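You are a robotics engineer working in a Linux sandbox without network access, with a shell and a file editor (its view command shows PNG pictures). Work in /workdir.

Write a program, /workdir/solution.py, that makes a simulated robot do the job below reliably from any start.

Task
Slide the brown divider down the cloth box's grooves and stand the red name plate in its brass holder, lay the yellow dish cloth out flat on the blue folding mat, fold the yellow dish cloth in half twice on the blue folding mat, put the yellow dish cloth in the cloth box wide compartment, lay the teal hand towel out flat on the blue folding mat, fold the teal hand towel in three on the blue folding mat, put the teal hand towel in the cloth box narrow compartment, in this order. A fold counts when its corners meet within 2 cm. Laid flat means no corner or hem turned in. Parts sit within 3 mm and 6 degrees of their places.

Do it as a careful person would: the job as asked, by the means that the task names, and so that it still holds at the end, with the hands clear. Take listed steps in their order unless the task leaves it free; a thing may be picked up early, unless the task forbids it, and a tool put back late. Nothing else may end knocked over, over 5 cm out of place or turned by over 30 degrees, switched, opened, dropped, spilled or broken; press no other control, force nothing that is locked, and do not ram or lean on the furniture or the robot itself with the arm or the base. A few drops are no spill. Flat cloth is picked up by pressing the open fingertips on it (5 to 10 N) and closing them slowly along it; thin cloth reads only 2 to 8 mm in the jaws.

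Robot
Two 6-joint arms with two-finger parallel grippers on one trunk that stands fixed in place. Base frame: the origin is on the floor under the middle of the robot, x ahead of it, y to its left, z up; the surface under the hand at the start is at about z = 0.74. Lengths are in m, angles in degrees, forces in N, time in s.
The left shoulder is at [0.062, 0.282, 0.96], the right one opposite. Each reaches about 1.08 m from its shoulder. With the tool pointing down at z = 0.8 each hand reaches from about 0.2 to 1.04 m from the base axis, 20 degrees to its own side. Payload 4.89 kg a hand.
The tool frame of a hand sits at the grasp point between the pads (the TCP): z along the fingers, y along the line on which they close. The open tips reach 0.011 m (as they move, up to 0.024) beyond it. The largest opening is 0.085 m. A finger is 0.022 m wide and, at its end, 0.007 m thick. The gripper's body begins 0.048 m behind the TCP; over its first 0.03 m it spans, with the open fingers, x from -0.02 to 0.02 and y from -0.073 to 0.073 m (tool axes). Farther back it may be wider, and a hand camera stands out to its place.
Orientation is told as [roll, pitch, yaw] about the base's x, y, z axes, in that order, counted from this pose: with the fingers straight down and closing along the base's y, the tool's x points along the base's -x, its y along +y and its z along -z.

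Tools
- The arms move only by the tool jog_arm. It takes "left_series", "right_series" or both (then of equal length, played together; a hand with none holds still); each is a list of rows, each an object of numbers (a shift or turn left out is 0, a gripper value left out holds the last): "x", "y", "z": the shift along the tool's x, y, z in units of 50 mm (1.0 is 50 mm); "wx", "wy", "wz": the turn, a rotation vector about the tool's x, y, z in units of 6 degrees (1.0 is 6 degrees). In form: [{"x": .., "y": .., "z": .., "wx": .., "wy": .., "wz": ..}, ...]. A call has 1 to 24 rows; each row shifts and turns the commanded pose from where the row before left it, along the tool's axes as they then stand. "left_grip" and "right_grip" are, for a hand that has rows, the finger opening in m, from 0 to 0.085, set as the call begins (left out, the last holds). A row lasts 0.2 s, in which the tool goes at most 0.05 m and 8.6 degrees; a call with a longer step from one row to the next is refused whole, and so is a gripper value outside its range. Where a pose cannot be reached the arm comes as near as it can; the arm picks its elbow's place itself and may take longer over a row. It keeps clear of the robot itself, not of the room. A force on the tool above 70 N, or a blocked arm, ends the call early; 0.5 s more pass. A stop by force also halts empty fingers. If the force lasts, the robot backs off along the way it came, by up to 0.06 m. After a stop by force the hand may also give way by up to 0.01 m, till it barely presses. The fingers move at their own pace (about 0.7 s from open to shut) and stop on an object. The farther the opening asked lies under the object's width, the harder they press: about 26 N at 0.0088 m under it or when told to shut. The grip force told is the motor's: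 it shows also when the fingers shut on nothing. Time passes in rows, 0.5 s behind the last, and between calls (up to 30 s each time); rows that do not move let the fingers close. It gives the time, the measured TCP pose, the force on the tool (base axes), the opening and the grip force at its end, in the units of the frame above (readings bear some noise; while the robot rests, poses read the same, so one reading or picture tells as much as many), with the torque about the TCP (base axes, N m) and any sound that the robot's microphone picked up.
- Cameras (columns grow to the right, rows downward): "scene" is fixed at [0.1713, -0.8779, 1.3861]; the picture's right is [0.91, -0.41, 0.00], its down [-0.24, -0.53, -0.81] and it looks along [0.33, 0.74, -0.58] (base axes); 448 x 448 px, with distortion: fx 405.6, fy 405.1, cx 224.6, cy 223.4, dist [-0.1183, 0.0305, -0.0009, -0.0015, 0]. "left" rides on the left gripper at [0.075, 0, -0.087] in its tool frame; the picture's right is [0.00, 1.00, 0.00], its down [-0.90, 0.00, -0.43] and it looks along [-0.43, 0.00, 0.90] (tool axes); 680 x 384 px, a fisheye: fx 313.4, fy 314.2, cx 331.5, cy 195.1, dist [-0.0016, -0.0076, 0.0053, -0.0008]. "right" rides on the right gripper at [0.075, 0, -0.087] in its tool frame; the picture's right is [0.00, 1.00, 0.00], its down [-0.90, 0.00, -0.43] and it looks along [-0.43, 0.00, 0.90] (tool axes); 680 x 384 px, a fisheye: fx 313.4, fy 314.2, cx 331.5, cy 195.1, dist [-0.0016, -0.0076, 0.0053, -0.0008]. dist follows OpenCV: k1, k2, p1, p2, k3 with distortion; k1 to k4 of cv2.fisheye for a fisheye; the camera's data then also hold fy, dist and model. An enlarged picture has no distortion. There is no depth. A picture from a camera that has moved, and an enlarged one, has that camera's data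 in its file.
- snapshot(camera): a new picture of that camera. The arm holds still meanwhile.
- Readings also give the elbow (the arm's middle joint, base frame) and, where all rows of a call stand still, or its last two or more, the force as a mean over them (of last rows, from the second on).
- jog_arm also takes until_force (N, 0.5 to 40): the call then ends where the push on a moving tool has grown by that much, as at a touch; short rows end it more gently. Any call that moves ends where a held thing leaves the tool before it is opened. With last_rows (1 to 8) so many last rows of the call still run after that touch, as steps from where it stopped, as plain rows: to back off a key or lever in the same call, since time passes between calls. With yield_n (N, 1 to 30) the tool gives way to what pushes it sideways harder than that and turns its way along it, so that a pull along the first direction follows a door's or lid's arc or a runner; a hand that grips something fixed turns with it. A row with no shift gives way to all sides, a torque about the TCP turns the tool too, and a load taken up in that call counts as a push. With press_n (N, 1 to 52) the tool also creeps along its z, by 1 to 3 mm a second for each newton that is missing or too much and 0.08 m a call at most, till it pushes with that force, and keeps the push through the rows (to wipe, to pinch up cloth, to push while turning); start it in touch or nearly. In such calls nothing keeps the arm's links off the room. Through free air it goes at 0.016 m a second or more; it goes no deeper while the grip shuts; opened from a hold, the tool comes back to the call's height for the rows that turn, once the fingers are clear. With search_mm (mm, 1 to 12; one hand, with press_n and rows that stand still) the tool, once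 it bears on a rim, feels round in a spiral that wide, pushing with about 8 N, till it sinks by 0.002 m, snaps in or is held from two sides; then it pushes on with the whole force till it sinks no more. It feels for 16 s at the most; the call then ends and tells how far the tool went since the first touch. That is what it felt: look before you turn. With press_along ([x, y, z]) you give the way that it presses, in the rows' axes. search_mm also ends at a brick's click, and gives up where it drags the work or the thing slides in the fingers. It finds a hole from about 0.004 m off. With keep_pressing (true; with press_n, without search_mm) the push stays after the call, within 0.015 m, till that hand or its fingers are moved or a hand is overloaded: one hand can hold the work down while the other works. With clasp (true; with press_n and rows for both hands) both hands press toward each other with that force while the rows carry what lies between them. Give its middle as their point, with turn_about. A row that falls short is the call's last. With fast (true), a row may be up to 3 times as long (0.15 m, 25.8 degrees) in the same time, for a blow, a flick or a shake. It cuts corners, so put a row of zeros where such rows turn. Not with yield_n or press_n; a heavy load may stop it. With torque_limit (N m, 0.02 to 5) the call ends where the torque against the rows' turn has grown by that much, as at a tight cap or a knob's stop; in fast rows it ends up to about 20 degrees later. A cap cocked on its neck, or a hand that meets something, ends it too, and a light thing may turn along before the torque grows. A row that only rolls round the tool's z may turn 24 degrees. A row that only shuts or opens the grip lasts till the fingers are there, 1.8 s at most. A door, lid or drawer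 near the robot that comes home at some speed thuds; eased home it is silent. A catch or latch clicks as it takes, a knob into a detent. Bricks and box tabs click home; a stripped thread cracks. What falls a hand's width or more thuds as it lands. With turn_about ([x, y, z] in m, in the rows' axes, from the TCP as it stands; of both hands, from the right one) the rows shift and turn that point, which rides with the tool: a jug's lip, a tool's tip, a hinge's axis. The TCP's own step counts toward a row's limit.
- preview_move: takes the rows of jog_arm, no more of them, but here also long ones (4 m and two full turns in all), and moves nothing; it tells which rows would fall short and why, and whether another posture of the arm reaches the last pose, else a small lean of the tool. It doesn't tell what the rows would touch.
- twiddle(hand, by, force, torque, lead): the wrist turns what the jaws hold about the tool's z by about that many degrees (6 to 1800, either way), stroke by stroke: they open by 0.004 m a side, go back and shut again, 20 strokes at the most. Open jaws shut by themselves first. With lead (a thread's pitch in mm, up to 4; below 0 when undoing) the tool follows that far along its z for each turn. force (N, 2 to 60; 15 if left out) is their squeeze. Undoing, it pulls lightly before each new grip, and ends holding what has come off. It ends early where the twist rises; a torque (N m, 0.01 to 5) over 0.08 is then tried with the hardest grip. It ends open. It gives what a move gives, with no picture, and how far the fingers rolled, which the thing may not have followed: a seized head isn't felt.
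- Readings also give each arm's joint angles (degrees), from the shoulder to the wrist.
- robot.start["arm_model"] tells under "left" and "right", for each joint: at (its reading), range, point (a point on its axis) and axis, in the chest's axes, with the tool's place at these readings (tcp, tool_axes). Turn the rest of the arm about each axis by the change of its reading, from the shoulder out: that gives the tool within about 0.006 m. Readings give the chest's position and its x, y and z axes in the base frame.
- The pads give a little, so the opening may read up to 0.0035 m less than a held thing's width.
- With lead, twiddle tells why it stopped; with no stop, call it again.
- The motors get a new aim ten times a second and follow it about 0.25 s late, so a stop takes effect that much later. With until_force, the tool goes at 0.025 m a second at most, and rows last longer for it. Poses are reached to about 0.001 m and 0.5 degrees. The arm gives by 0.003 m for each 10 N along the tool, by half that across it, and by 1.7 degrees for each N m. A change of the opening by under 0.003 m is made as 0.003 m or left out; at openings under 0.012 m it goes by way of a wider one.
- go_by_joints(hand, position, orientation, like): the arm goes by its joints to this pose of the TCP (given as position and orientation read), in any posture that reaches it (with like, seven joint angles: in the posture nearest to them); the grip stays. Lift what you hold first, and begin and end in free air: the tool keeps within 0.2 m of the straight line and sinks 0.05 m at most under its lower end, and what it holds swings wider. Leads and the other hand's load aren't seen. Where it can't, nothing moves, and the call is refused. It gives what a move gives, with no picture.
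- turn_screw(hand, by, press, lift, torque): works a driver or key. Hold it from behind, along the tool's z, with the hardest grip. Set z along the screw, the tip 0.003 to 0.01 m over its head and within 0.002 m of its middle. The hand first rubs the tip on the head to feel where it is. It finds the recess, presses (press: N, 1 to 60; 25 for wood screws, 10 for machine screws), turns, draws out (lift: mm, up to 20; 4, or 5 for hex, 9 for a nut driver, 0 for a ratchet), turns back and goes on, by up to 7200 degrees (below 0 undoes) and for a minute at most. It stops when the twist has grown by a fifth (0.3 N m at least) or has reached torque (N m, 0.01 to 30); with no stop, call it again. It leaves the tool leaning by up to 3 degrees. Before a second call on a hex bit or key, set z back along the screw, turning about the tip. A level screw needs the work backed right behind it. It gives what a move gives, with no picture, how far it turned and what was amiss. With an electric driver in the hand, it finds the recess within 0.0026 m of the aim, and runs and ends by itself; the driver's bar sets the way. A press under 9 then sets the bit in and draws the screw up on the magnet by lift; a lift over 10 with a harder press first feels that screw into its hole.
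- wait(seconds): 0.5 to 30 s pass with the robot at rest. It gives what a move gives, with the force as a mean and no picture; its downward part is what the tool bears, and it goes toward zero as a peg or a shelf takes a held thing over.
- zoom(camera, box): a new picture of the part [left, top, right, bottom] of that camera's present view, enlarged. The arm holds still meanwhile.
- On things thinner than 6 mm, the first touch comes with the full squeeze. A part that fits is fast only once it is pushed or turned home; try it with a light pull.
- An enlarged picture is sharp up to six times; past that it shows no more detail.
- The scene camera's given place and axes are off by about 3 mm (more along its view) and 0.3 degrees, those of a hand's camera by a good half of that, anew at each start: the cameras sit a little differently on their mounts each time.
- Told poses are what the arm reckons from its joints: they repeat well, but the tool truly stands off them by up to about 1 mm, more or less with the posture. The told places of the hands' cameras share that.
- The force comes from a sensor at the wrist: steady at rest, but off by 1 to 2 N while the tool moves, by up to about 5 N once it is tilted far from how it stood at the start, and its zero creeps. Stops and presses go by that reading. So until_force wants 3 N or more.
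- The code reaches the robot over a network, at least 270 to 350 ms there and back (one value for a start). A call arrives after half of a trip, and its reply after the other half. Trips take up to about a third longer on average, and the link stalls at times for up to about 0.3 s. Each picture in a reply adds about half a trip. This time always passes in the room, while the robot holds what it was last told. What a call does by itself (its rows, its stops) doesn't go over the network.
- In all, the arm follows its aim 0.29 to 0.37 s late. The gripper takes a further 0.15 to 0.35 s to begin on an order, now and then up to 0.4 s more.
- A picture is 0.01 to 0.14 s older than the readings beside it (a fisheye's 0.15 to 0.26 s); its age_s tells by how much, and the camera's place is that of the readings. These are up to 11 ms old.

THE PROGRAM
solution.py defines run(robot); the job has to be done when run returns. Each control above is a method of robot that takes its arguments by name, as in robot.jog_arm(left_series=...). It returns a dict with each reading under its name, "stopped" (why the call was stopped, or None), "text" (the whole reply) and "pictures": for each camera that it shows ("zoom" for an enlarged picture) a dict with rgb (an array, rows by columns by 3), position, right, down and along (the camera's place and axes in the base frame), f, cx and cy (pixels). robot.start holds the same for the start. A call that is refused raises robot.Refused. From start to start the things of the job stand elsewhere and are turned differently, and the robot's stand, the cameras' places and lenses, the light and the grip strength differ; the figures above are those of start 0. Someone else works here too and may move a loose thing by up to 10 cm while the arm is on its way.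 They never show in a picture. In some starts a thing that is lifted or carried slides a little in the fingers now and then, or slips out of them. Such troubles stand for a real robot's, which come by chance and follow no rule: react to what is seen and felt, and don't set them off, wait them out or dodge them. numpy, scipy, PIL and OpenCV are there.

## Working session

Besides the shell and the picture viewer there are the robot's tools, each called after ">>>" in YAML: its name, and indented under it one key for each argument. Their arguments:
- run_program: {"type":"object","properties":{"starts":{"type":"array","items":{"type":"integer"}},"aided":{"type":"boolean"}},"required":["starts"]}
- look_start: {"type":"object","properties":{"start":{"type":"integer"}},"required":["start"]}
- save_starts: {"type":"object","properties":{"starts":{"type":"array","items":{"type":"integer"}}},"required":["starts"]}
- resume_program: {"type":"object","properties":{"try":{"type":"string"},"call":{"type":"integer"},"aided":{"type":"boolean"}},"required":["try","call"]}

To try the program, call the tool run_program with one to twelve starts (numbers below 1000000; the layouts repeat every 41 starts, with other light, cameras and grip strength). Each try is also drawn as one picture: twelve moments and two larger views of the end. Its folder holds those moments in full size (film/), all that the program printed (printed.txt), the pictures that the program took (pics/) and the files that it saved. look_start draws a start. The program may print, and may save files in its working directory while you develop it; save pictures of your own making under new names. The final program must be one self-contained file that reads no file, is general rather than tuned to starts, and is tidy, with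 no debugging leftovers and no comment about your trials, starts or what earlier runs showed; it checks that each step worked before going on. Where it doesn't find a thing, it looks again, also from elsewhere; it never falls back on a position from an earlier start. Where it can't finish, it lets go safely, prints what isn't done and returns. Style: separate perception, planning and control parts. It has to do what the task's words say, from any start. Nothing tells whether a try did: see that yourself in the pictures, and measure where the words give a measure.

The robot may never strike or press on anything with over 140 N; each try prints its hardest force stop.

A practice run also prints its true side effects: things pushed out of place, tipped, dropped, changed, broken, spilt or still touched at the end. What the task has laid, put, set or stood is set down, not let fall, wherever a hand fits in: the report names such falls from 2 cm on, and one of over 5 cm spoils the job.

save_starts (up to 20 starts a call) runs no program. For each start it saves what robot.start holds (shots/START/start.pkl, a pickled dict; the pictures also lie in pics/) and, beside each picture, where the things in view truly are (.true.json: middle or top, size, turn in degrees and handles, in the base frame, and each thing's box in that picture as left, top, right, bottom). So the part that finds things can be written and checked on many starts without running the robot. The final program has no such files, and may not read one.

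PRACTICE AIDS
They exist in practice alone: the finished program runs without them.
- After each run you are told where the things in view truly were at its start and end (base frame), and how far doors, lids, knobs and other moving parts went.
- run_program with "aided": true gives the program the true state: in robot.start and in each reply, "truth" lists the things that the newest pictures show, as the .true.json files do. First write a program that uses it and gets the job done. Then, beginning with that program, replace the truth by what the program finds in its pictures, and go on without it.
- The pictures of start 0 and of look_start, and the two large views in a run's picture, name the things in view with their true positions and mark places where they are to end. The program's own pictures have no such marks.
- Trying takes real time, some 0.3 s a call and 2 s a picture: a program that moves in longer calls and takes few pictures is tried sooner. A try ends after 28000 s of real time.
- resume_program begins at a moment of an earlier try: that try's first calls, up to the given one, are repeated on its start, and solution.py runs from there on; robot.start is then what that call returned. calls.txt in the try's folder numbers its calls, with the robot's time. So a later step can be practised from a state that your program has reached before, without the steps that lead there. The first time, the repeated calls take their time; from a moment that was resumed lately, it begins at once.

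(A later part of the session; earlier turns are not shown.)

```bash
cd /workdir && cat src/26_plan_cloth.py src/30_control.py src/32_cloth_hands.py
```

```text
# =============================================================================
# Planning: cloth
# =============================================================================

LAYER = 0.0013                        # thickness of one layer of cloth
RELEASE_OPENING = 0.022
LEAST_PINCH_GAP = 0.10


@dataclass
class Pinch:
    """A pinch across an edge: one finger stands on the cloth, `depth` inside it, the other just outside."""
    edge: np.ndarray
    inward: np.ndarray
    depth: float = 0.025
    layers: int = 1

    @property
    def point(self):
        return self.edge + self.depth * self.inward

    @property
    def yaw(self):
        return bearing(self.inward) + 90.0

    def poses(self, z=MAT_Z):
        """The pose with open fingers astride the edge, leaning so that both bear, and the pose once shut."""
        opening = self.depth + 0.007
        lean = -self.inward * np.degrees(0.7 * self.layers * LAYER / (opening + 0.007))
        shut = Pose(at_height(self.point, z + self.layers * LAYER), self.yaw, lean)
        return [replace(shut.shifted(-self.inward * opening / 2), opening=opening), shut]


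def sweep_off(pose, way, length):
    """The pose to which opened fingers move on, wiping the pinched hem out flat."""
    return replace(pose.shifted(length * way, 0.004), opening=RELEASE_OPENING)


def vertex_pinch(vertex, toward):
    """A pinch at a vertex, across the leg that points most nearly toward a place."""
    if vertex.angle > 125.0:
        return Pinch(vertex.point, vertex.inward, 0.028)
    way = int(np.argmax([leg @ (toward - vertex.point) for leg in vertex.legs]))
    inset = FINGER_HALF_WIDTH + 0.001 + 0.012 * ramp(vertex.angle, 85.0, 45.0)
    return Pinch(vertex.point + inset * vertex.legs[way], left_of(vertex.legs[way]) * (1, -1)[way])


def opening_pairs(cloth, shape):
    """Pairs of pinches by which the lifted cloth should fall more open, as (merit, pinches)."""
    options = []
    count = len(shape.outline)
    for vertex, way in product(shape.vertices, (1, -1)):
        steps = shape.edge_end(vertex, way)
        end = (vertex.index + way * steps) % count
        rim = shape.rim.take(vertex.index + way * np.arange(min(steps, 80)), mode="wrap")
        hem = vertex.cornerness * (0.4 + 0.6 * ramp(np.median(rim), 0.014, 0.006))
        length = distance(vertex.point, shape.outline[end])
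        if length > max(cloth.size) + 0.015:
            continue
        mates = [v for v in shape.vertices if abs(wrap(v.index - end, period=count)) < 8]
        if mates:
            merit = hem * (1.0 + 2.0 * ramp(length, 0.1, min(cloth.size)) + mates[0].cornerness)
            mate = vertex_pinch(mates[0], vertex.point)
        else:
            end = (end - way * 20) % count
            merit = hem * (1.0 + 2.0 * ramp(length - 0.02, 0.1, min(cloth.size)))
            mate = Pinch(shape.outline[end], shape.inward[end])
        options.append((merit, [vertex_pinch(vertex, mate.edge), mate]))
    for first, second in combinations(shape.vertices, 2):
        length = distance(first.point, second.point)
        merit = sum(0.4 * v.cornerness + 0.15 * ramp(v.blunt, 0.005, 0.002) for v in (first, second))
        merit += 0.4 * ramp(length, 0.1, 0.3)
        if length < max(cloth.size) + 0.015:
            merit += 1.2 * first.cornerness * second.cornerness
        options.append((merit, [vertex_pinch(first, second.point), vertex_pinch(second, first.point)]))
    return options


def hem_pairs(cloth, shape):
    """Pairs of pinches at the ends of each side of a cloth that lies mostly open, as (merit, pinches)."""
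    corners = [min(shape.vertices, key=lambda v: distance(v.point, corner) - 0.03 * v.cornerness + 4 * v.blunt)
               for corner in shape.bounds.corners()]
    options = []
    for first, second in zip(corners, corners[1:] + corners[:1]):
        merit = 3.0 * ramp(distance(first.point, second.point), 0.7 * min(cloth.size), 0.97 * min(cloth.size))
        merit += first.cornerness + second.cornerness + 0.3 * abs(unit(first.point - second.point)[1])
        options.append((merit, [vertex_pinch(first, second.point), vertex_pinch(second, first.point)]))
    return options


def lifting_options(cloth, shape):
    """Sets of one or two pinches to lift a cloth by and lay it down more open, the most promising first."""
    mostly_open = shape.area > 0.66 * np.prod(cloth.size)
    pairs = (hem_pairs if mostly_open else opening_pairs)(cloth, shape)
    options = [(merit, pinches) for merit, pinches in pairs
               if distance(pinches[0].point, pinches[1].point) >= LEAST_PINCH_GAP]
    options += [(0.5 * vertex.cornerness + 0.1 * ramp(vertex.blunt, 0.005, 0.002), [vertex_pinch(vertex, shape.centre)])
                for vertex in shape.vertices]
    return [pinches for _, pinches in sorted(options, key=lambda option: -option[0])]


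def dragging_track(cloth, pinch, mat):
    """Let the cloth hang from one pinch, then draw it out across the mat."""
    length = 0.9 * np.hypot(*cloth.size)
    places = [(pinch.point, 0.18), (mat.world([-0.06, 0.19]), length), (mat.world([-0.02, -0.12]), 0.008)]
    track = pinch.poses() + [Pose(at_height(xy, MAT_Z + z), pinch.yaw) for xy, z in places]
    return track + [sweep_off(track[-1], -mat.axes[1], 0.01)]


def hanging_tracks(cloth, pinches, mat):
    """Lift the cloth by two pinches till it hangs over the mat, the hands side by side."""
    line = pinches[0].point - pinches[1].point
    middle = pinches[1].point + line / 2
    turn = wrap(mat.yaw + 90.0 - bearing(line), period=180.0)
    height = max(cloth.size) + 0.02
    tracks = []
    for pinch, sign in zip(pinches, (1, -1)):
        twist = turn + wrap(bearing(line) - pinch.yaw, period=180.0)
        track = pinch.poses()
        for share, z in ((0.0, 0.08), (0.25, 0.2), (0.5, height), (0.75, height), (1.0, height)):
            xy = middle + share * (mat.world([-0.03, 0.0]) - middle)
            xy = xy + sign * np.linalg.norm(line) / 2 * direction(bearing(line) + share * turn)
            track.append(Pose(at_height(xy, MAT_Z + z), pinch.yaw + share * twist))
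        tracks.append(track)
    return tracks


def laying_path(cloth, hanging, mat, way):
    """From hanging taut between the hands, draw the cloth down onto the mat, away from the robot if way is 1."""
    gap = distance(hanging["left"].tip, hanging["right"].tip) - 0.003
    middle = max(0.0, gap / 2 - 0.145)
    length = float(np.mean(cloth.size))
    end = length / 2 - 0.028
    path = [{hand: replace(pose, tip=at_height(mat.world([way * x, middle + SIDE[hand] * gap / 2]), MAT_Z + z))
             for hand, pose in hanging.items()}
            for x, z in ((-0.18, length), (-0.16, length - 0.06), (end - 0.06, 0.03), (end, 0.004))]
    path.append({hand: sweep_off(pose, way * mat.axes[0], 0.035) for hand, pose in path[-1].items()})
    return [{hand: within_reach(hand, pose, spare=0.008) for hand, pose in poses.items()} for poses in path]


def side_pinch(sheet, side, place, depth, layers):
    """A pinch across a side, `place` from its start, taking in whatever sticks out there."""
    start, end = sheet.ends(side)
    along, inward = unit(end - start), sheet.inward(side)
    beside = sheet.outline[np.abs((sheet.outline - start) @ along - place) < FINGER_HALF_WIDTH]
    return Pinch(start + place * along + np.min((beside - start) @ inward) * inward, inward, depth, layers)


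def folding_track(pinch, target):
    """Turn the pinched edge over in a low arc, so that it comes to lie on the target."""
    way = unit(target - pinch.edge)
    goal = target - pinch.depth * way
    rise = 0.23 * distance(pinch.point, goal) + 0.008
    track = pinch.poses()
    for angle in np.linspace(0.0, 180.0, 9)[1:]:
        share = (1 - direction(angle)[0]) / 2
        z = MAT_Z + rise * direction(angle)[1] + pinch.layers * LAYER * (1 + share) + 0.007 * share
        track.append(Pose(at_height(pinch.point + share * (goal - pinch.point), z), pinch.yaw,
                          25.0 * ramp(angle, 50.0, 160.0) * way))
    return track + [sweep_off(track[-1], way, pinch.depth + 0.01)]


def folding(sheet, side, share, layers):
    """Pinches and tracks that fold a side over, by that share of the way to the opposite one."""
    inset, depth = (0.012, 0.024) if layers == 1 else (0.017, 0.028)
    far_end, far_start = sheet.ends(side + 2)
    along = unit(far_end - far_start)
    pinches = [side_pinch(sheet, side, place, depth, layers) for place in (inset, sheet.lengths[side] - inset)]
    targets = [pinch.edge + share * (opposite - pinch.edge)
               for pinch, opposite in zip(pinches, (far_start + inset * along, far_end - inset * along))]
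    return pinches, [folding_track(pinch, target) for pinch, target in zip(pinches, targets)]


def stowing_by_spine(sheet, spine, compartment):
    """Take a folded square by its closed side and draw it down lengthwise into the compartment."""
    pinch = side_pinch(sheet, spine, sheet.lengths[spine] / 2, 0.036, 4)
    way = compartment.axes[1] * -np.sign(compartment.axes[1] @ pinch.inward)
    yaw = pinch.yaw + wrap(bearing(-way) - bearing(pinch.inward))
    track = pinch.poses() + [Pose(at_height(pinch.point + 0.05 * pinch.inward, MAT_Z + 0.09), pinch.yaw),
                             Pose(at_height(pinch.point + 0.05 * pinch.inward, MAT_Z + 0.175), pinch.yaw)]
    track += [Pose(at_height(compartment.centre + along * way, BOX_FLOOR_Z + z), yaw)
              for along, z in ((-0.11, 0.175), (-0.11, 0.125), (0.02, 0.025), (0.045, 0.008))]
    return [pinch], [track + [sweep_off(track[-1], way, 0.04)]]


def stowing_by_ends(sheet, compartment):
    """Take a folded strip by both ends and lower it, taut, into the compartment."""
    first = int(np.argmin(sheet.lengths[:2] + sheet.lengths[2:]))
    pinches = [side_pinch(sheet, side, sheet.lengths[side] / 2, 0.028, 3) for side in (first, first + 2)]
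    line = pinches[0].point - pinches[1].point
    turn = wrap(compartment.yaw + 90.0 - bearing(line), period=180.0)
    tracks = []
    for pinch, sign in zip(pinches, (1, -1)):
        outward = sign * direction(bearing(line) + turn)
        goal = Pose(at_height(compartment.centre + outward * (np.linalg.norm(line) / 2), BOX_FLOOR_Z + 0.007),
                    pinch.yaw + turn)
        tracks.append(pinch.poses() + [Pose(at_height(pinch.point, MAT_Z + 0.1), pinch.yaw), goal.at(MAT_Z + 0.1),
                                       goal, sweep_off(goal, outward, 0.015)])
    return pinches, tracks


# =============================================================================
# Control
# =============================================================================

ROW_SECONDS, ROW_SHIFT, ROW_TURN, ROWS_PER_CALL = 0.2, 0.05, 6.0, 24


class Rig:
    """The robot's calls, in terms of poses and pictures."""

    def __init__(self, robot):
        self.robot = robot
        self.readings = dict(robot.start)
        self.cast = {hand: np.zeros(2) for hand in HANDS}
        self.lens = {}
        self.parking = {hand: self.pose(hand) for hand in HANDS}
        self.obstacles = []

    def _call(self, control, **arguments):
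        reply = getattr(self.robot, control)(**arguments)
        self.readings.update(reply)
        return reply

    def pose(self, hand):
        turn = Rotation.from_euler("xyz", self.readings[hand + "_orientation"], degrees=True)
        pose = Pose.from_tool(np.array(self.readings[hand + "_position"], float), turn.as_matrix() @ TOOL_DOWN)
        return replace(pose, yaw=wrap(pose.yaw, around=arm_plane(hand, pose)[0]), opening=self.opening(hand))

    def opening(self, hand):
        return self.readings[hand + "_opening"]

    def force(self, hand):
        return np.array(self.readings[hand + "_ft_force"], float)

    def snapshot(self, hand):
        self.lens[hand] = self._call("snapshot", camera=hand)["pictures"][hand]
        return Picture(self.lens[hand], self.cast[hand])

    def close_up(self, hand, points):
        """An enlarged picture of the part of the view that holds the points."""
        if hand not in self.lens:
            self.snapshot(hand)
        pose = self.pose(hand)
        cos, sin = direction(CAMERA_TILT)
        right, down, along = np.array([[0, 1, 0], [-cos, 0, -sin], [-sin, 0, cos]]) @ pose.axes.T
        camera = Picture({**self.lens[hand], "position": pose.tcp + pose.axes @ CAMERA_MOUNT,
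                          "right": right, "down": down, "along": along})
        pixels = camera.project(points)
        size = np.array(camera.rgb.shape[1::-1])
        low = np.clip(np.floor(pixels.min(axis=0)), 0, size - 40)
        high = np.clip(np.ceil(pixels.max(axis=0)), low + 40, size)
        reply = self._call("zoom", camera=hand, box=[int(v) for v in (*low, *high)])
        return Picture(reply["pictures"]["zoom"], self.cast[hand])

    @staticmethod
    def _rows(poses):
        rows = []
        for before, after in zip(poses, poses[1:]):
            shift = before.axes.T @ (after.tcp - before.tcp) / ROW_SHIFT
            turn = Rotation.from_matrix(before.axes.T @ after.axes).as_rotvec(degrees=True) / ROW_TURN
            rows.append(dict(zip(("x", "y", "z", "wx", "wy", "wz"), map(float, (*shift, *turn)))))
        return rows

    @staticmethod
    def _steps(start, waypoints, speed):
        """The waypoints cut into steps of one row each, all hands in time with each other."""
        steps = []
        for goal in waypoints:
            count = 0
            for hand in goal:
                turn = np.hypot(goal[hand].yaw - start[hand].yaw, distance(goal[hand].lean, start[hand].lean))
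                way = max(distance(goal[hand].tip, start[hand].tip), distance(goal[hand].tcp, start[hand].tcp))
                count = max(count, int(np.ceil(way / (speed * ROW_SECONDS) - 0.02)), int(np.ceil(turn / 7.5 - 0.02)))
            steps += [{hand: start[hand].toward(goal[hand], k / count) for hand in goal} for k in range(1, count + 1)]
            start = goal
        return steps or [start]

    def move(self, *waypoints, speed=0.23, grip=None, **options):
        """Go through waypoints, each {hand: Pose}. Tells why the robot stopped early, if it did."""
        hands = list(waypoints[0])
        while waypoints:
            start = {hand: self.pose(hand) for hand in hands}
            steps = self._steps(start, waypoints, speed)
            now, waypoints = steps[:ROWS_PER_CALL], steps[ROWS_PER_CALL:]
            series = {hand: self._rows([start[hand]] + [step[hand] for step in now]) for hand in hands}
            stopped = self._jog(series, grip, options)
            if stopped:
                return stopped
        return None

    def hold(self, hands, rows=1, grip=None, **options):
        """Stand still for some rows, to work the fingers or to press."""
        return self._jog({hand: [{"z": 0.0}] * rows for hand in hands}, grip, options)

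    def _jog(self, series, grip, options):
        arguments = {hand + "_series": rows for hand, rows in series.items()}
        if grip is not None:
            grips = grip if isinstance(grip, dict) else dict.fromkeys(series, grip)
            arguments.update({hand + "_grip": float(opening) for hand, opening in grips.items()})
        return self._call("jog_arm", **arguments, **options)["stopped"]

    def shift(self, hands, xy=(0.0, 0.0), z=0.0, **options):
        return self.move({hand: self.pose(hand).shifted(xy, z) for hand in hands}, **options)

    def travel(self, goals, clear=TABLE_Z + 0.11, **options):
        """Go to the goals, parking a hand that has none. Tells whether the hands arrived."""
        starts = {hand: self.pose(hand) for hand in HANDS}
        self.move(*route(starts, {**self.parking, **goals}, clear, self.obstacles), **options)
        return all(distance(self.pose(hand).tip, goal.tip) < 0.006 for hand, goal in goals.items())

    def touch_down(self, hand, lowest, force=4.0):
        """Lower the hand till it bears on something. Tells whether it did."""
        return bool(self.move({hand: self.pose(hand).at(lowest)}, speed=0.02, until_force=force))


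PINCH_FORCE = 6.0


class ClothHands:
    """Pinching, carrying and releasing cloth."""

    def __init__(self, rig):
        self.rig = rig

    def holding(self, hands):
        return all(0.0008 < self.rig.opening(hand) < 0.02 for hand in hands)

    def pinch(self, astride, shut):
        """Press the open fingers down, give the cloth the slack that shutting takes up, and shut them."""
        rig = self.rig
        above = {hand: pose.shifted(z=0.007) for hand, pose in astride.items()}
        if not rig.travel(above, grip={hand: pose.opening for hand, pose in astride.items()}):
            return False
        rig.hold(astride, rows=5, press_n=PINCH_FORCE)
        rig.move({hand: pose.at(rig.pose(hand).tip[2]) for hand, pose in shut.items()},
                 speed=0.03, grip=0.0, press_n=PINCH_FORCE)
        if self.holding(shut):
            return True
        rig.hold(shut, grip=RELEASE_OPENING)
        return False

    def carry(self, path, speed=0.2):
        """Follow the path; tells whether the cloth is still held at its end."""
        stopped = self.rig.move(*path, speed=speed)
        return not stopped and self.holding(path[0])

    def stretch(self, widest):
        """Draw the hands apart till the cloth between them is taut."""
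        poses = {hand: self.rig.pose(hand) for hand in HANDS}
        line = (poses["left"].tip - poses["right"].tip)[:2]
        shift = unit(line) * max(widest - np.linalg.norm(line), 0.0) / 2
        self.rig.move({hand: pose.shifted(SIDE[hand] * shift) for hand, pose in poses.items()},
                      speed=0.025, until_force=3.0)
        return self.holding(HANDS)

    def release(self, sweep):
        self.rig.hold(sweep, grip={hand: self.rig.opening(hand) + RELEASE_OPENING - 0.002 for hand in sweep})
        self.rig.move(sweep, speed=0.08)

    def put_down(self, mat):
        """Lay whatever a hand still holds down on the mat."""
        rig = self.rig
        hands = [hand for hand in HANDS if self.holding([hand])]
        if not hands:
            return
        middle = np.mean([rig.pose(hand).tip[:2] for hand in hands], axis=0)
        shift = mat.world(np.clip(mat.local(middle), -0.06, 0.06)) - middle
        goals = {hand: within_reach(hand, replace(rig.pose(hand).shifted(shift).at(MAT_Z + 0.015), lean=np.zeros(2)))
                 for hand in hands}
        rig.travel(goals)
        rig.hold(hands, grip=0.035)
```

```bash
cd /workdir && cat src/42_job_cloth.py dev/t9.py dev/hook.py dev/rec.py dev/build.sh dev/looks.py dev/log.py
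```

```text
class ClothJob:
    """Lays one cloth flat, folds it and stows it, looking at it after every move."""

    def __init__(self, rig, mat, cloth):
        self.rig, self.mat, self.cloth = rig, mat, cloth
        self.hands = ClothHands(rig)
        self.shape = None

    def look(self, region=None, z=MAT_Z):
        """Measure the cloth from above, following it if it is not within the region."""
        rig = self.rig
        region = self.mat.corners(0.03) if region is None else region
        for _ in range(4):
            hand = "left" if region[:, 1].mean() > 0.0 else "right"
            views = stereo_viewpoints(hand, region, z)
            rig.travel({hand: views[0]})
            rough = spot_cloth(self.cloth, rig.snapshot(hand), self.mat)
            if rough is None:
                raise StepFailed(f"the {self.cloth.name} is not to be seen")
            frame = np.concatenate([rough + 0.02 * direction(angle) for angle in (0, 90, 180, 270)])
            in_view = rough[:, 0].min() > region[:, 0].min() and rough[:, 0].max() < region[:, 0].max()
            if in_view and abs(frame[:, 1].mean() - region[:, 1].mean()) < 0.1:
                break
            region = frame
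        pictures = []
        for view in views:
            if pictures:
                rig.move({hand: view})
            pictures.append(rig.close_up(hand, at_height(frame, z + 0.005)))
        self.shape = measure_cloth(self.cloth, pictures, frame, z)
        return self.shape

    def handle(self, pinches, tracks, speed=0.15):
        """Pinch, follow the tracks and let go. Tells whether the cloth stayed in the fingers."""
        path = assign_hands(tracks, self.rig.obstacles)
        if path is None or not self.hands.pinch(*path[:2]):
            return False
        if not self.hands.carry(path[2:-1], speed):
            self.hands.put_down(self.mat)
            return False
        self.hands.release(path[-1])
        return True

    def spread(self, pinches, path):
        hands = self.hands
        if not hands.pinch(*path[:2]):
            return False
        line = (path[1]["left"].tip - path[1]["right"].tip)[:2]
        way = 1.0 if sum(pinch.inward for pinch in pinches) @ left_of(line) > 0 else -1.0
        if hands.carry(path[2:]) and hands.stretch(np.hypot(*self.cloth.size)):
            laying = laying_path(self.cloth, {hand: self.rig.pose(hand) for hand in HANDS}, self.mat, way)
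            if hands.carry(laying[:1]) and hands.carry(laying[1:-1], 0.17):
                hands.release(laying[-1])
                return True
        hands.put_down(self.mat)
        return False

    def lift_and_lay(self, tried):
        """Lift the cloth by the most promising pinches not yet tried, and lay it down again."""
        for pinches in lifting_options(self.cloth, self.shape):
            if any(len(old) == len(pinches) and all(min(distance(p.point, q.point) for q in old) < 0.01 for p in pinches)
                   for old in tried):
                continue
            single = len(pinches) == 1
            tracks = ([dragging_track(self.cloth, pinches[0], self.mat)] if single
                      else hanging_tracks(self.cloth, pinches, self.mat))
            path = assign_hands(tracks, self.rig.obstacles)
            if path:
                done = self.handle(pinches, tracks, 0.22) if single else self.spread(pinches, path)
                return [] if done else tried + [pinches]
        raise StepFailed(f"the {self.cloth.name} offers no edge to take it by")

    def lies_flat(self):
        sheet = Sheet(self.shape.outline)
        return (self.shape.area > 0.92 * np.prod(self.cloth.size) and sheet.corner_dents.max() < 0.014
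                and sheet.side_dents.max() < 0.008 and self.mat.overhang(sheet.outline).max() < 0.0)

    def flatten(self):
        tried = []
        for _ in range(7):
            if self.lies_flat():
                return
            tried = self.lift_and_lay(tried)
            self.look()
        if not self.lies_flat():
            raise StepFailed(f"the {self.cloth.name} does not lie flat")

    def fold(self, way, share, layers):
        """Fold the cloth along a way given in the mat's axes."""
        sheet = Sheet(self.shape.outline)
        done = self.handle(*folding(sheet, sheet.side_facing(-np.array(way) @ self.mat.axes), share, layers))
        self.look(self.shape.bounds.corners(0.02))
        return done

@guarded
def run(robot):
    rig=Rig(robot)
    rig.move({h:Pose(np.array([0.55,0.17*SIDE[h]-0.05,1.12]),0.0,np.array([3.0,0])) for h in HANDS})
    pics={h:rig.snapshot(h) for h in HANDS}
    mat=find_mat(pics.values());print(mat,truth(rig,'blue'))
    for h in HANDS: rig.cast[h]=colour_cast(pics[h],mat)
    box=Rect(mat.world([0.0075,-0.35]),np.array([.312,.296]),0.0)
    rig.obstacles=[Obstacle(Rect(box.world(c),np.array(z),0.0),t) for c,z,t in (((0,.145),(.312,.006),.776),((0,-.145),(.312,.006),.776),((.153,0),(.006,.296),.776),((-.153,0),(.006,.296),.776),((-.0335,0),(.006,.28),.791),((.1635,0),(.006,.06),.816))]
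    rig.obstacles+=[Obstacle(Rect(mat.world([0.3,0.835]),np.array([.8,.6]),0.0),2.0),Obstacle(Rect(mat.world([0.6,0]),np.array([.4,3]),0.0),2.0)]
    rig.parking={h:parking_pose(h,mat) for h in HANDS}
    cloth=DISH_CLOTH if round(mat.centre[0]*20-0.4)%2 else HAND_TOWEL
    J=ClothJob(rig,mat,cloth)
    rough=spot_cloth(cloth,Picture(pics['left'].data,rig.cast['left']),mat)
    J.look(Rect.around(rough).corners(0.02)-[0,0.05])
    J.flatten()
    if cloth is DISH_CLOTH:
        J.fold([-1,0],1.0,1) and J.fold([0,1],1.0,2) or 1/0
        comp=Rect(box.world([0.06,0]),np.array([.179,.28]),0.0)
        sheet=Sheet(J.shape.outline)
        J.handle(*stowing_by_spine(sheet,sheet.side_facing([0,-1]),comp))
    else:
        J.fold([1,0],0.655,1) and J.fold([-1,0],0.99,1) or 1/0
        comp=Rect(box.world([-0.0935,0]),np.array([.113,.28]),0.0)
        J.handle(*stowing_by_ends(Sheet(J.shape.outline),comp))
    J.look(comp.corners(0.02),BOX_FLOOR_Z)

import pickle, time, traceback
def truth(rig,name):
    for t in rig.readings.get('truth',[]) or []:
        if t['name'].startswith(name): return t
def tc(rig,name):
    t=truth(rig,name)
    return t and (t['own_corners'],t['lies_open'],t['top_z'])
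def guarded(f):
    def run(robot):
        try: f(robot)
        except Exception:
            print(traceback.format_exc());_b.print(traceback.format_exc()[-400:])
    return run
NCALL=[0]
_oc=Rig._call
def _lc(self,control,**a):
    t=time.time();r=_oc(self,control,**a);NCALL[0]+=1
    if control=='jog_arm':
        hs=[h for h in HANDS if h+'_series' in a]
        print('  #%d jog %d rows real %.1f clock %.1f'%(NCALL[0],len(a[hs[0]+'_series']),time.time()-t,r['clock']),{k:v for k,v in a.items() if 'series' not in k},*[(h[0],self.pose(h).tip.round(4).tolist(),round(float(self.pose(h).yaw),1),self.pose(h).lean.round(1).tolist(),r[h+'_ft_force'],r[h+'_opening'],r[h+'_grasp_force']) for h in hs],('TOUCH '+r['stopped'][11:32] if 'as much as' in (r['stopped'] or '') else (r['stopped'] or '')[:200]),[l for l in r['text'].split('\n') if not l.startswith(('left','right','chest','clock','stopped'))] or '')
    return r
Rig._call=_lc

def side(rig,point,half=0.07):
    if 'scene' not in rig.lens: rig.lens['scene']=rig._call('snapshot',camera='scene')['pictures']['scene']
    d=rig.lens['scene']
    A=np.array([d['right'],d['down'],d['along']]);s=A@(np.array(point)-d['position'])
    u=s[:2]/s[2];r2=u@u;u=u*(1+d['dist'][0]*r2+d['dist'][1]*r2*r2)
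    c=np.array([d['cx'],d['cy']])+d['f']*u;w=max(20,d['f']*half/s[2])
    box=[int(np.clip(v,0,448)) for v in (*(c-w),*(c+w))]
    try: rig._call('zoom',camera='scene',box=box)
    except Exception as e: print('side',e)
# records every cloth look (with truth when aided) and the pinches that follow it
REC={'n':0,'last':None}
def _dump():
    r=REC['last'];pickle.dump(r,open('look_%02d.pkl'%r['n'],'wb'))
_mc=measure_cloth
def measure_cloth(cloth,pictures,region,z):
    sh=_mc(cloth,pictures,region,z)
    rig=REC['rig']
    pics=[{**p.data,'rgb':cv2.imencode('.jpg',np.asarray(p.data['rgb']),[1,98,cv2.IMWRITE_JPEG_SAMPLING_FACTOR,cv2.IMWRITE_JPEG_SAMPLING_FACTOR_444])[1].tobytes()} for p in pictures]
    cast=-np.log(pictures[0].rgb[0,0]/(np.asarray(pictures[0].data['rgb'])[0,0]+2.0))[[0,2]]
    REC['last']=dict(n=REC['n'],pics=pics,cast=cast,frame=region,cloth=cloth.name,truth=truth(rig,cloth.name),call=NCALL[0],z=z,pinches=[],note='')
    REC['n']+=1;_dump()
    if sh is not None:
        s=Sheet(sh.outline)
        print('LOOK',REC['n']-1,cloth.name[0],'call',NCALL[0],'area %.3f'%(sh.area/np.prod(cloth.size)),'len',(s.lengths*1000).round(),'cd',(s.corner_dents*1000).round(),'sd',(s.side_dents*1000).round(),tc(rig,cloth.name))
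    return sh
def _wrap(name):
    f=getattr(ClothJob,name)
    def g(self,pinches,*a,**k):
        REC['last']['pinches']+=[(p.point,left_of(p.inward)) for p in pinches];_dump()
        r=f(self,pinches,*a,**k)
        REC['last']['note']+=name[0]+('' if r else '!FAIL');_dump();print('ACT',name,len(pinches),r)
        return r
    setattr(ClothJob,name,g)
for _n in ('handle','spread'): _wrap(_n)
_ri=Rig.__init__
def _ri2(self,robot):
    _ri(self,robot);REC['rig']=self
Rig.__init__=_ri2
#!/bin/bash
# usage: build.sh [dev tails...]  -> solution.py ; also dev/lib.py
cd /workdir
cat src/*.py > dev/lib.py
if [ $# -eq 0 ]; then cp dev/lib.py solution.py; else cat dev/lib.py dev/log.py "$@" > solution.py; fi
python3 -m py_compile solution.py && echo built; date
import sys,glob,pickle;sys.path.insert(0,'/workdir/dev')
from lib import *
from mont import mont
def load_look(f):
    r=pickle.load(open(f,'rb'))
    for d in r['pics']:
        if isinstance(d['rgb'],bytes): d['rgb']=cv2.imdecode(np.frombuffer(d['rgb'],np.uint8),1)
    r['P']=[Picture(d,r['cast']) for d in r['pics']]
    r['cl']=DISH_CLOTH if r['cloth'][0]=='y' else HAND_TOWEL
    return r
def draw(f,px=300,half=0.22,height=False,centre=None):
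    r=load_look(f);z=r.get('z',MAT_Z)
    sh=measure_cloth(r['cl'],r['P'],r['frame'],z)
    c=(r['frame'].min(0)+r['frame'].max(0))/2 if centre is None else centre
    if half is None: half=np.ptp(r['frame'],axis=0).max()/2
    ra=Raster([c-half,c+half-1e-6],2*half/px/2)
    im=ra.view(r['P'][0],z)
    im=np.clip(im*(200/np.percentile(im,99)),0,255).astype(np.uint8)[:,:,::-1]
    if height and sh is not None:
        H=sh.raster.read(sh.heights,ra.xy);M=sh.raster.read(sh.mask,ra.xy)>.5
        im=np.where(M[...,None],cv2.applyColorMap(np.clip((H+0.004)/height*255,0,255).astype(np.uint8),cv2.COLORMAP_TURBO),im)
    im=cv2.resize(im,(px,px),interpolation=cv2.INTER_AREA)
    q=lambda p:tuple(int(v) for v in ((np.array(p[:2])-ra.origin)/ra.step/2)[::-1])
    if r['truth']:
        for p in r['truth']['own_corners']: cv2.circle(im,q(p),2,(0,0,255),-1)
    if sh is not None:
      for v in sh.vertices:
        cv2.circle(im,q(v.point),5,(255,255,255),1)
        if v.cornerness>0.05: cv2.putText(im,'%d'%min(9,v.cornerness*10),q(v.point-0.02*v.inward),0,0.4,(255,255,255),1)
    for p,d in r['pinches']: cv2.line(im,q(p-0.011*d),q(p+0.011*d),(255,0,255),2)
    lab=f.split('start')[1].replace('/look','').replace('.pkl','')+(' %.2f'%r['truth']['lies_open'] if r['truth'] else '')+' c%d'%r['call']+' '+r.get('note','')
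    cv2.putText(im,lab,(3,12),0,0.42,(0,255,0),1,cv2.LINE_AA)
    return im
if __name__=='__main__':
    cols=int(sys.argv[1]);px=int(sys.argv[2]);ims=[]
    for g in sys.argv[3:]:
        ims+= [draw(f,px) for f in sorted(glob.glob(g if g.endswith('pkl') else g+'/look*.pkl'))]
        if not g.endswith('pkl'):
            while len(ims)%cols: ims.append(np.zeros((px,px,3),np.uint8))
    mont(ims,cols,'/tmp/m.png')
import builtins as _b
_LOG=open('log.txt','w')
def print(*a,**k):
    _b.print(*a,file=_LOG,flush=True)
```

```bash
cd /workdir && for s in 0 1 11; do echo "== $s"; grep -E "LOOK|ACT|press_n" runs/020_start$s/log.txt | sed -e 's/real [0-9.]* //' -e "s/'//g" | cut -c1-300 | head -40; done
```

```text
== 0
LOOK 0 t call 10 area 0.451 len [133. 263. 114. 183.] cd [22.  4. 52. -0.] sd [13. 35. 42. 10.] ([[0.685, 0.426, 0.741], [0.767, 0.296, 0.741], [0.752, 0.17, 0.747], [0.609, 0.3, 0.741]], 0.43, 0.788)
  #12 jog 5 rows clock 18.0 {press_n: 6.0} (l, [0.6195, 0.2861, 0.742], -89.6, [-1.5, -0.1], [-0.3, 0.7, 4.1], 0.0318, 0.0) (r, [0.7388, 0.1786, 0.7406], 109.7, [1.0, 0.5], [0.0, 0.0, 3.8], 0.0326, 0.6)  
  #13 jog 3 rows clock 20.3 {left_grip: 0.0, right_grip: 0.0, press_n: 6.0} (l, [0.6351, 0.2866, 0.7428], -89.6, [-1.5, -0.0], [-1.9, -0.1, 7.7], 0.003, 10.8) (r, [0.7239, 0.1748, 0.7418], 109.4, [1.2, 0.3], [1.2, 0.6, 5.4], 0.0019, 26.3)  
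ACT spread 2 True
LOOK 1 t call 26 area 1.049 len [240. 222. 247. 248.] cd [ 3.  6. 15.  4.] sd [3. 4. 6. 3.] ([[0.389, 0.098, 0.743], [0.408, -0.148, 0.743], [0.636, -0.14, 0.751], [0.616, 0.087, 0.761]], 0.95, 0.761)
  #28 jog 5 rows clock 53.0 {press_n: 6.0} (l, [0.4008, 0.0895, 0.7426], -85.2, [-1.6, -0.2], [-0.5, 1.0, 6.8], 0.0318, 0.1) (r, [0.4177, -0.1291, 0.7426], -85.0, [-1.3, -0.3], [-0.8, -0.3, 3.7], 0.0318, 0.0)  
  #29 jog 3 rows clock 54.6 {left_grip: 0.0, right_grip: 0.0, press_n: 6.0} (l, [0.4156, 0.09, 0.7441], -85.3, [-1.0, 0.1], [1.2, -1.8, 5.2], 0.0015, 26.0) (r, [0.4331, -0.1284, 0.7438], -85.0, [-1.4, -0.4], [-3.0, 0.6, 17.9], 0.0019, 26.3)  
ACT spread 2 False
LOOK 2 t call 39 area 0.400 len [135. 251.  61. 199.] cd [10.  8.  3.  7.] sd [9. 5. 3. 3.] ([[0.465, -0.033, 0.743], [0.467, -0.104, 0.761], [0.48, -0.117, 0.743], [0.612, 0.075, 0.762]], 0.38, 0.769)
  #41 jog 5 rows clock 79.8 {press_n: 6.0} (l, [0.6056, 0.075, 0.7468], -99.8, [1.3, -0.1], [-1.8, 0.2, 4.6], 0.0326, 1.0) (r, [0.4324, -0.0508, 0.7446], 87.9, [-1.3, -0.4], [-0.3, -0.2, 3.0], 0.0318, 0.0)  
  #42 jog 3 rows clock 81.4 {left_grip: 0.0, right_grip: 0.0, press_n: 6.0} (l, [0.593, 0.0777, 0.7462], -100.5, [0.6, 0.1], [9.4, -2.9, 1.1], 0.0041, 26.1) (r, [0.4495, -0.0532, 0.7452], 88.4, [-1.1, 0.1], [-1.7, -0.5, 3.2], 0.003, 25.9)  
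ACT spread 2 False
LOOK 3 t call 52 area 0.347 len [ 99. 231.  72. 228.] cd [ 9. 18.  4. 23.] sd [10.  9. 17. 14.] ([[0.46, -0.048, 0.743], [0.476, -0.096, 0.753], [0.496, -0.093, 0.743], [0.616, 0.082, 0.763]], 0.33, 0.782)
  #55 jog 5 rows clock 109.3 {press_n: 6.0} (l, [0.6091, 0.0812, 0.7433], -180.3, [0.1, 1.5], [-1.3, 0.3, 3.7], 0.0318, 0.3) (r, [0.44, -0.0492, 0.7459], 59.4, [-1.1, 0.7], [0.0, -0.6, 0.8], 0.0314, 0.0)  
  #56 jog 3 rows clock 110.9 {left_grip: 0.0, right_grip: 0.0, press_n: 6.0} (l, [0.6103, 0.0662, 0.7448], -180.3, [0.0, 1.2], [-0.7, 3.9, 6.2], 0.0, 20.9) (r, [0.4522, -0.0568, 0.7469], 59.4, [-1.0, 0.5], [-3.8, 1.6, 7.3], 0.0022, 25.9)  
ACT spread 2 False
LOOK 4 t call 65 area 0.361 len [102. 234.  80. 218.] cd [ 8. 20. 11. 13.] sd [11. 12.  7.  3.] ([[0.462, -0.047, 0.743], [0.486, -0.096, 0.747], [0.498, -0.093, 0.743], [0.606, 0.073, 0.761]], 0.35, 0.778)
  #67 jog 5 rows clock 133.6 {press_n: 6.0} (l, [0.619, 0.0587, 0.7424], -85.9, [1.1, 0.1], [-0.6, 0.3, 5.3], 0.0352, 0.5) (r, [0.4423, -0.0645, 0.7424], -51.9, [-1.2, -0.8], [-0.9, -0.6, 5.8], 0.0355, 0.3)  
  #68 jog 4 rows clock 135.4 {right_grip: 0.0, left_grip: 0.0, press_n: 6.0} (l, [0.6025, 0.0567, 0.7439], -86.0, [0.8, 0.2], [4.2, 0.3, 3.6], 0.0015, 26.2) (r, [0.4551, -0.055, 0.7434], -51.9, [-1.1, -0.7], [-6.6, -4.6, 25.3], 0.0015, 25.6)  
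ACT spread 2 False
LOOK 5 t call 78 area 0.395 len [129. 180.  92. 237.] cd [17. 10.  7. 12.] sd [8. 6. 4. 8.] ([[0.422, -0.026, 0.743], [0.491, -0.108, 0.745], [0.538, -0.065, 0.743], [0.576, 0.09, 0.743]], 0.37, 0.782)
  #80 jog 5 rows clock 158.9 {press_n: 6.0} (l, [0.5931, 0.0794, 0.7429], -83.9, [1.4, 0.3], [-1.6, 1.0, 8.3], 0.0326, 1.2) (r, [0.5092, -0.0969, 0.7498], 89.3, [1.2, -0.1], [0.6, -0.7, 5.4], 0.0318, 0.5)  
  #81 jog 3 rows clock 160.5 {right_grip: 0.0, left_grip: 0.0, press_n: 6.0} (l, [0.5867, 0.0803, 0.747], -84.1, [-0.8, -0.3], [20.5, 4.0, 7.5], 0.0111, 25.2) (r, [0.4939, -0.0988, 0.7498], 89.8, [1.2, -0.2], [2.0, 0.2, 3.3], 0.0033, 25.9)  
ACT spread 2 False
LOOK 6 t call 91 area 0.365 len [247.  88. 165. 137.] cd [ 8. 24.  3. 16.] sd [11. 15.  5.  9.] ([[0.426, -0.022, 0.743], [0.496, -0.106, 0.743], [0.551, -0.086, 0.747], [0.578, 0.085, 0.755]], 0.35, 0.788)
  #93 jog 5 rows clock 185.8 {press_n: 6.0} (l, [0.594, 0.0764, 0.7432], -86.1, [1.2, 0.1], [0.0, -0.3, 6.8], 0.0318, 1.0) (r, [0.4887, -0.0918, 0.7482], 144.0, [-1.1, -1.0], [0.2, -0.1, 2.3], 0.0352, 0.4)  
  #94 jog 3 rows clock 188.1 {right_grip: 0.0, left_grip: 0.0, press_n: 6.0} (l, [0.5817, 0.0763, 0.7458], -86.1, [0.3, 0.1], [9.2, 0.9, 10.0], 0.0019, 26.2) (r, [0.4972, -0.0783, 0.7467], 144.2, [-0.7, -1.1], [0.4, -0.5, 4.1], 0.0052, 16.1)  
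ACT spread 2 False
LOOK 7 t call 104 area 0.349 len [151. 187.  73. 142.] cd [ 29.  29. -15.  11.] sd [19. 11.  7. 16.] ([[0.485, -0.032, 0.743], [0.498, -0.103, 0.743], [0.554, -0.112, 0.743], [0.619, 0.068, 0.754]], 0.34, 0.789)
== 1
LOOK 0 t call 10 area 0.384 len [163. 240.   1. 243.] cd [28.  2. 24. 23.] sd [19.  9. 24. 12.] ([[0.721, 0.269, 0.759], [0.763, 0.196, 0.741], [0.786, 0.088, 0.741], [0.601, 0.127, 0.742]], 0.38, 0.786)
  #12 jog 5 rows clock 19.4 {press_n: 6.0} (l, [0.6154, 0.1186, 0.7422], -53.1, [-6.7, 0.4], [-0.7, 1.0, 7.0], 0.032, 0.2) (r, [0.7689, 0.0878, 0.7415], 135.7, [6.9, -0.4], [-1.0, 0.0, 5.1], 0.0323, 0.0)  
  #13 jog 3 rows clock 20.9 {left_grip: 0.0, right_grip: 0.0, press_n: 6.0} (l, [0.6277, 0.13, 0.7421], -53.6, [-6.9, 1.3], [-0.8, -1.0, 4.3], 0.0013, 34.9) (r, [0.7587, 0.0775, 0.742], 136.2, [6.0, -1.4], [1.1, 1.7, 6.8], 0.0, 28.8)  
ACT spread 2 False
LOOK 1 t call 23 area 0.380 len [160. 227.   9. 216.] cd [31. -0. 23. 19.] sd [22.  1. 23. 10.] ([[0.722, 0.269, 0.758], [0.763, 0.197, 0.741], [0.778, 0.077, 0.741], [0.602, 0.135, 0.745]], 0.37, 0.784)
  #25 jog 5 rows clock 45.9 {press_n: 6.0} (l, [0.6172, 0.1302, 0.7421], -45.0, [-6.4, 1.1], [-1.1, 1.1, 4.1], 0.032, 0.3) (r, [0.7615, 0.0792, 0.7416], 125.5, [6.6, -1.2], [0.4, -0.8, 4.9], 0.032, 0.6)  
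  #26 jog 3 rows clock 47.4 {right_grip: 0.0, left_grip: 0.0, press_n: 6.0} (l, [0.6272, 0.1414, 0.7427], -44.9, [-6.2, 2.0], [-1.3, -0.5, 4.8], 0.0016, 34.5) (r, [0.7492, 0.0707, 0.7419], 125.8, [6.4, -2.2], [0.9, 1.7, 5.6], 0.0, 27.0)  
ACT spread 2 False
LOOK 2 t call 36 area 0.357 len [ 176.  245. 1304. 1559.] cd [  54.   -7.   51. 1342.] sd [  46.   28. 1212. 1186.] ([[0.723, 0.269, 0.758], [0.763, 0.196, 0.741], [0.771, 0.068, 0.741], [0.611, 0.142, 0.749]], 0.36, 0.783)
  #38 jog 5 rows clock 72.3 {press_n: 6.0} (l, [0.6258, 0.1398, 0.7414], -35.3, [-5.9, 1.7], [-0.4, 0.7, 3.6], 0.0323, 0.0) (r, [0.7568, 0.0727, 0.7413], 115.2, [6.2, -2.4], [0.2, -0.6, 5.3], 0.032, 0.6)  
  #39 jog 3 rows clock 74.4 {left_grip: 0.0, right_grip: 0.0, press_n: 6.0} (l, [0.6351, 0.1543, 0.7425], -35.1, [-5.9, 2.4], [0.8, 0.3, 8.9], 0.0024, 35.2) (r, [0.7414, 0.0675, 0.7421], 115.3, [6.1, -3.0], [1.3, 0.8, 5.7], 0.0, 26.5)  
ACT spread 2 False
LOOK 3 t call 49 area 0.371 len [148. 199.  62. 196.] cd [41.  8.  4.  1.] sd [31. 16.  4. 25.] ([[0.723, 0.268, 0.758], [0.763, 0.196, 0.741], [0.757, 0.059, 0.741], [0.611, 0.149, 0.763]], 0.37, 0.784)
  #51 jog 5 rows clock 97.3 {press_n: 6.0} (l, [0.6216, 0.1471, 0.7409], -35.3, [-0.6, -1.0], [-0.3, 0.7, 2.7], 0.0323, 0.1) (r, [0.7426, 0.0676, 0.7418], 110.0, [1.3, 0.4], [-0.3, 0.1, 2.9], 0.032, 0.3)  
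  #52 jog 3 rows clock 98.8 {right_grip: 0.0, left_grip: 0.0, press_n: 6.0} (l, [0.6334, 0.1601, 0.7417], -35.8, [-1.0, -1.2], [-0.5, 0.6, 7.4], 0.0024, 18.3) (r, [0.7297, 0.0615, 0.7423], 110.0, [1.1, 0.3], [1.0, 0.7, 4.5], 0.0, 26.5)  
ACT spread 2 False
LOOK 4 t call 62 area 0.363 len [139. 192.  65. 199.] cd [49. -0.  9.  2.] sd [39. 18.  7. 32.] ([[0.724, 0.265, 0.758], [0.764, 0.193, 0.741], [0.749, 0.052, 0.741], [0.61, 0.166, 0.761]], 0.36, 0.783)
  #64 jog 5 rows clock 124.3 {press_n: 6.0} (l, [0.6222, 0.1623, 0.7408], -48.8, [-1.0, -0.6], [-0.7, 0.2, 2.8], 0.0323, 0.1) (r, [0.7364, 0.0625, 0.7411], 97.7, [1.5, 0.0], [-0.7, 0.6, 3.2], 0.032, 0.4)  
  #65 jog 3 rows clock 126.5 {right_grip: 0.0, left_grip: 0.0, press_n: 6.0} (l, [0.6345, 0.171, 0.7418], -49.3, [-0.9, -0.9], [-1.3, -1.2, 6.3], 0.0024, 35.0) (r, [0.7223, 0.0596, 0.7422], 97.7, [1.0, 0.2], [0.1, 0.8, 5.8], 0.0, 27.0)  
ACT spread 2 False
LOOK 5 t call 75 area 0.332 len [110. 208.  79. 171.] cd [19.  5.  3.  2.] sd [14. 16.  3. 11.] ([[0.723, 0.263, 0.758], [0.765, 0.193, 0.741], [0.742, 0.049, 0.741], [0.62, 0.172, 0.763]], 0.34, 0.783)
  #77 jog 5 rows clock 149.1 {press_n: 6.0} (r, [0.7514, 0.198, 0.7402], 10.2, [-1.4, -2.8], [-1.4, -0.2, 4.0], 0.032, 0.2)  
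  #78 jog 3 rows clock 150.6 {right_grip: 0.0, press_n: 6.0} (r, [0.7486, 0.2135, 0.7417], 10.2, [-2.7, -3.7], [-0.1, -1.9, 6.8], 0.0, 27.7)  
ACT handle 1 False
LOOK 6 t call 88 area 0.340 len [109. 222.  78. 172.] cd [17.  9.  2. -0.] sd [13. 16.  3. 10.] ([[0.714, 0.269, 0.761], [0.769, 0.207, 0.741], [0.742, 0.05, 0.741], [0.62, 0.172, 0.763]], 0.34, 0.784)
  #90 jog 5 rows clock 173.5 {press_n: 6.0} (r, [0.7531, 0.2102, 0.7406], 18.3, [-2.5, -3.8], [-2.6, -1.2, 7.5], 0.032, 0.9)  
  #91 jog 3 rows clock 175.0 {right_grip: 0.0, press_n: 6.0} (r, [0.7475, 0.2259, 0.7419], 18.4, [-4.2, -5.5], [-0.8, -2.3, 8.5], 0.0, 26.6)  
ACT handle 1 False
LOOK 7 t call 101 area 0.355 len [104. 213.  78. 205.] cd [21.  4. -2.  9.] sd [17. 14.  7. 11.] ([[0.7, 0.289, 0.769], [0.769, 0.225, 0.741], [0.743, 0.051, 0.741], [0.62, 0.171, 0.763]], 0.34, 0.785)
== 11
LOOK 0 t call 10 area 0.546 len [283.   9. 233. 227.] cd [48. -8.  1.  8.] sd [20.  0.  3. 33.] ([[0.716, 0.356, 0.741], [0.744, 0.214, 0.741], [0.709, 0.107, 0.743], [0.533, 0.205, 0.743]], 0.51, 0.78)
  #13 jog 5 rows clock 21.8 {press_n: 6.0} (l, [0.5486, 0.1977, 0.7429], -54.7, [-1.1, -0.8], [0.0, 0.4, 0.3], 0.0317, 0.1) (r, [0.6985, 0.113, 0.7419], 185.4, [0.0, -1.2], [-1.5, -0.6, 4.8], 0.032, 0.7)  
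  #14 jog 3 rows clock 23.4 {right_grip: 0.0, left_grip: 0.0, press_n: 6.0} (l, [0.5616, 0.2074, 0.7419], -54.7, [-1.1, -0.8], [-0.3, -0.3, 0.8], 0.0, 34.5) (r, [0.6959, 0.1294, 0.7471], 185.9, [-0.1, -1.7], [-2.7, -2.8, 14.5], 0.0016, 42.4)  
ACT spread 2 False
LOOK 1 t call 25 area 0.559 len [266.  29. 236. 228.] cd [ 53. -10.   2.   7.] sd [27. -1.  2. 35.] ([[0.715, 0.356, 0.741], [0.743, 0.212, 0.741], [0.715, 0.118, 0.742], [0.528, 0.204, 0.743]], 0.52, 0.78)
  #27 jog 5 rows clock 50.0 {press_n: 6.0} (l, [0.7327, 0.2193, 0.7455], -7.1, [5.6, -0.3], [-0.3, -0.3, 0.8], 0.032, 0.1) (r, [0.5471, 0.2015, 0.7434], 39.5, [-7.0, 0.4], [-0.9, -0.9, 4.6], 0.0317, 0.0)  
  #28 jog 4 rows clock 51.9 {left_grip: 0.0, right_grip: 0.0, press_n: 6.0} (l, [0.7346, 0.2376, 0.7426], -7.1, [5.6, -0.2], [-0.4, -0.2, 0.8], 0.0, 34.7) (r, [0.555, 0.1908, 0.7425], 39.5, [-6.7, -0.2], [-1.5, 0.9, 4.4], 0.0, 34.7)  
ACT spread 2 False
LOOK 2 t call 38 area 0.525 len [192. 237.  57. 235.] cd [ 6. 36. -2.  4.] sd [23. 20. -2.  3.] ([[0.707, 0.36, 0.741], [0.747, 0.219, 0.741], [0.715, 0.117, 0.742], [0.542, 0.185, 0.742]], 0.49, 0.781)
  #40 jog 5 rows clock 75.1 {press_n: 6.0} (l, [0.736, 0.227, 0.7459], -2.9, [5.7, 0.3], [-0.4, -0.1, 1.1], 0.032, 0.1) (r, [0.5595, 0.183, 0.7432], 42.4, [-6.7, -0.4], [-0.8, -0.6, 4.0], 0.032, 0.3)  
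  #41 jog 3 rows clock 76.7 {left_grip: 0.0, right_grip: 0.0, press_n: 6.0} (l, [0.7376, 0.2441, 0.7452], -2.8, [5.4, 0.8], [-0.4, 0.1, 0.8], 0.0, 34.4) (r, [0.5688, 0.1722, 0.7426], 42.2, [-6.6, -1.4], [-1.1, 0.4, 3.2], 0.0, 33.5)  
ACT spread 2 False
LOOK 3 t call 51 area 0.492 len [162. 220.  83. 234.] cd [ 6. 25.  1.  9.] sd [15. 22.  0.  6.] ([[0.697, 0.364, 0.741], [0.75, 0.224, 0.741], [0.715, 0.117, 0.742], [0.558, 0.165, 0.741]], 0.46, 0.781)
  #53 jog 5 rows clock 97.9 {press_n: 6.0} (l, [0.7371, 0.2303, 0.7421], -1.9, [5.2, 0.8], [0.2, -0.8, 2.6], 0.032, 0.2) (r, [0.5779, 0.1667, 0.7421], 54.2, [-6.6, -1.4], [-1.5, -0.6, 3.5], 0.032, 0.6)  
  #54 jog 4 rows clock 99.7 {left_grip: 0.0, right_grip: 0.0, press_n: 6.0} (l, [0.7387, 0.2465, 0.7421], -2.2, [5.1, 1.8], [0.1, -1.7, 5.0], 0.0, 34.4) (r, [0.5886, 0.1591, 0.7435], 54.5, [-6.9, -2.2], [-1.9, 1.6, 6.9], 0.0026, 42.3)  
ACT spread 2 False
LOOK 4 t call 64 area 0.483 len [149. 212.  94. 235.] cd [14. 13.  9.  8.] sd [ 6. 25.  2.  4.] ([[0.687, 0.364, 0.741], [0.754, 0.233, 0.741], [0.716, 0.114, 0.742], [0.566, 0.155, 0.742]], 0.46, 0.781)
  #67 jog 5 rows clock 126.0 {press_n: 6.0} (l, [0.5854, 0.1576, 0.7444], -95.1, [-12.8, 3.5], [-0.9, 0.5, 7.4], 0.0352, 0.8) (r, [0.7017, 0.1195, 0.7436], 193.1, [11.2, -4.8], [0.6, -0.2, 7.2], 0.0323, 0.7)  
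  #68 jog 3 rows clock 127.7 {right_grip: 0.0, left_grip: 0.0, press_n: 6.0} (l, [0.5996, 0.1566, 0.7436], -95.1, [-12.6, 2.7], [-1.1, 0.2, 1.9], 0.0026, 43.0) (r, [0.6979, 0.1359, 0.7447], 192.8, [12.5, -4.2], [-1.6, -1.0, 5.9], 0.0016, 42.5)  
ACT spread 2 True
LOOK 5 t call 81 area 0.761 len [247. 165. 234. 182.] cd [ 4. 15.  1. 18.] sd [2. 2. 4. 9.] ([[0.621, 0.02, 0.744], [0.637, -0.095, 0.743], [0.417, -0.165, 0.743], [0.469, -0.018, 0.743]], 0.7, 0.76)
  #83 jog 5 rows clock 160.2 {press_n: 6.0} (l, [0.6353, -0.103, 0.7419], 35.7, [0.7, -1.0], [-1.1, 0.4, 6.0], 0.0355, 1.4) (r, [0.4301, -0.1522, 0.7422], 13.2, [0.4, -1.7], [-0.5, -0.6, 3.4], 0.0323, 0.1)  
  #84 jog 3 rows clock 161.8 {right_grip: 0.0, left_grip: 0.0, press_n: 6.0} (l, [0.6239, -0.0919, 0.7435], 35.7, [0.4, -0.7], [2.4, -3.5, 6.8], 0.0019, 43.0) (r, [0.4266, -0.1383, 0.7435], 13.2, [0.0, -1.3], [-2.5, -1.4, 1.2], 0.0016, 42.5)  
ACT spread 2 True
LOOK 6 t call 97 area 1.102 len [244. 244. 246. 247.] cd [ 2.  7. 20.  3.] sd [1. 7. 2. 2.] ([[0.393, 0.067, 0.748], [0.606, 0.024, 0.743], [0.608, -0.2, 0.743], [0.374, -0.18, 0.743]], 0.99, 0.757)
  #99 jog 5 rows clock 192.7 {press_n: 6.0} (l, [0.4025, 0.0532, 0.7422], 85.2, [-1.3, 0.3], [-0.1, 1.1, 4.0], 0.032, 0.0) (r, [0.3861, -0.1668, 0.7423], 84.9, [-1.3, 0.0], [-1.1, -0.2, 4.5], 0.0323, 0.1)  
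  #100 jog 3 rows clock 194.2 {left_grip: 0.0, right_grip: 0.0, press_n: 6.0} (l, [0.4191, 0.0521, 0.7438], 85.2, [-1.3, -0.2], [-0.8, 0.1, 3.1], 0.0016, 43.1) (r, [0.4017, -0.1694, 0.7442], 85.0, [-1.1, -0.0], [-2.3, -1.1, 1.0], 0.0, 34.9)  
ACT spread 2 False
LOOK 7 t call 108 area 1.041 len [235. 247. 229. 245.] cd [ 5.  4. 20.  3.] sd [4. 7. 4. 5.] ([[0.408, 0.064, 0.751], [0.607, 0.024, 0.743], [0.611, -0.201, 0.743], [0.379, -0.174, 0.743]], 0.94, 0.756)
```

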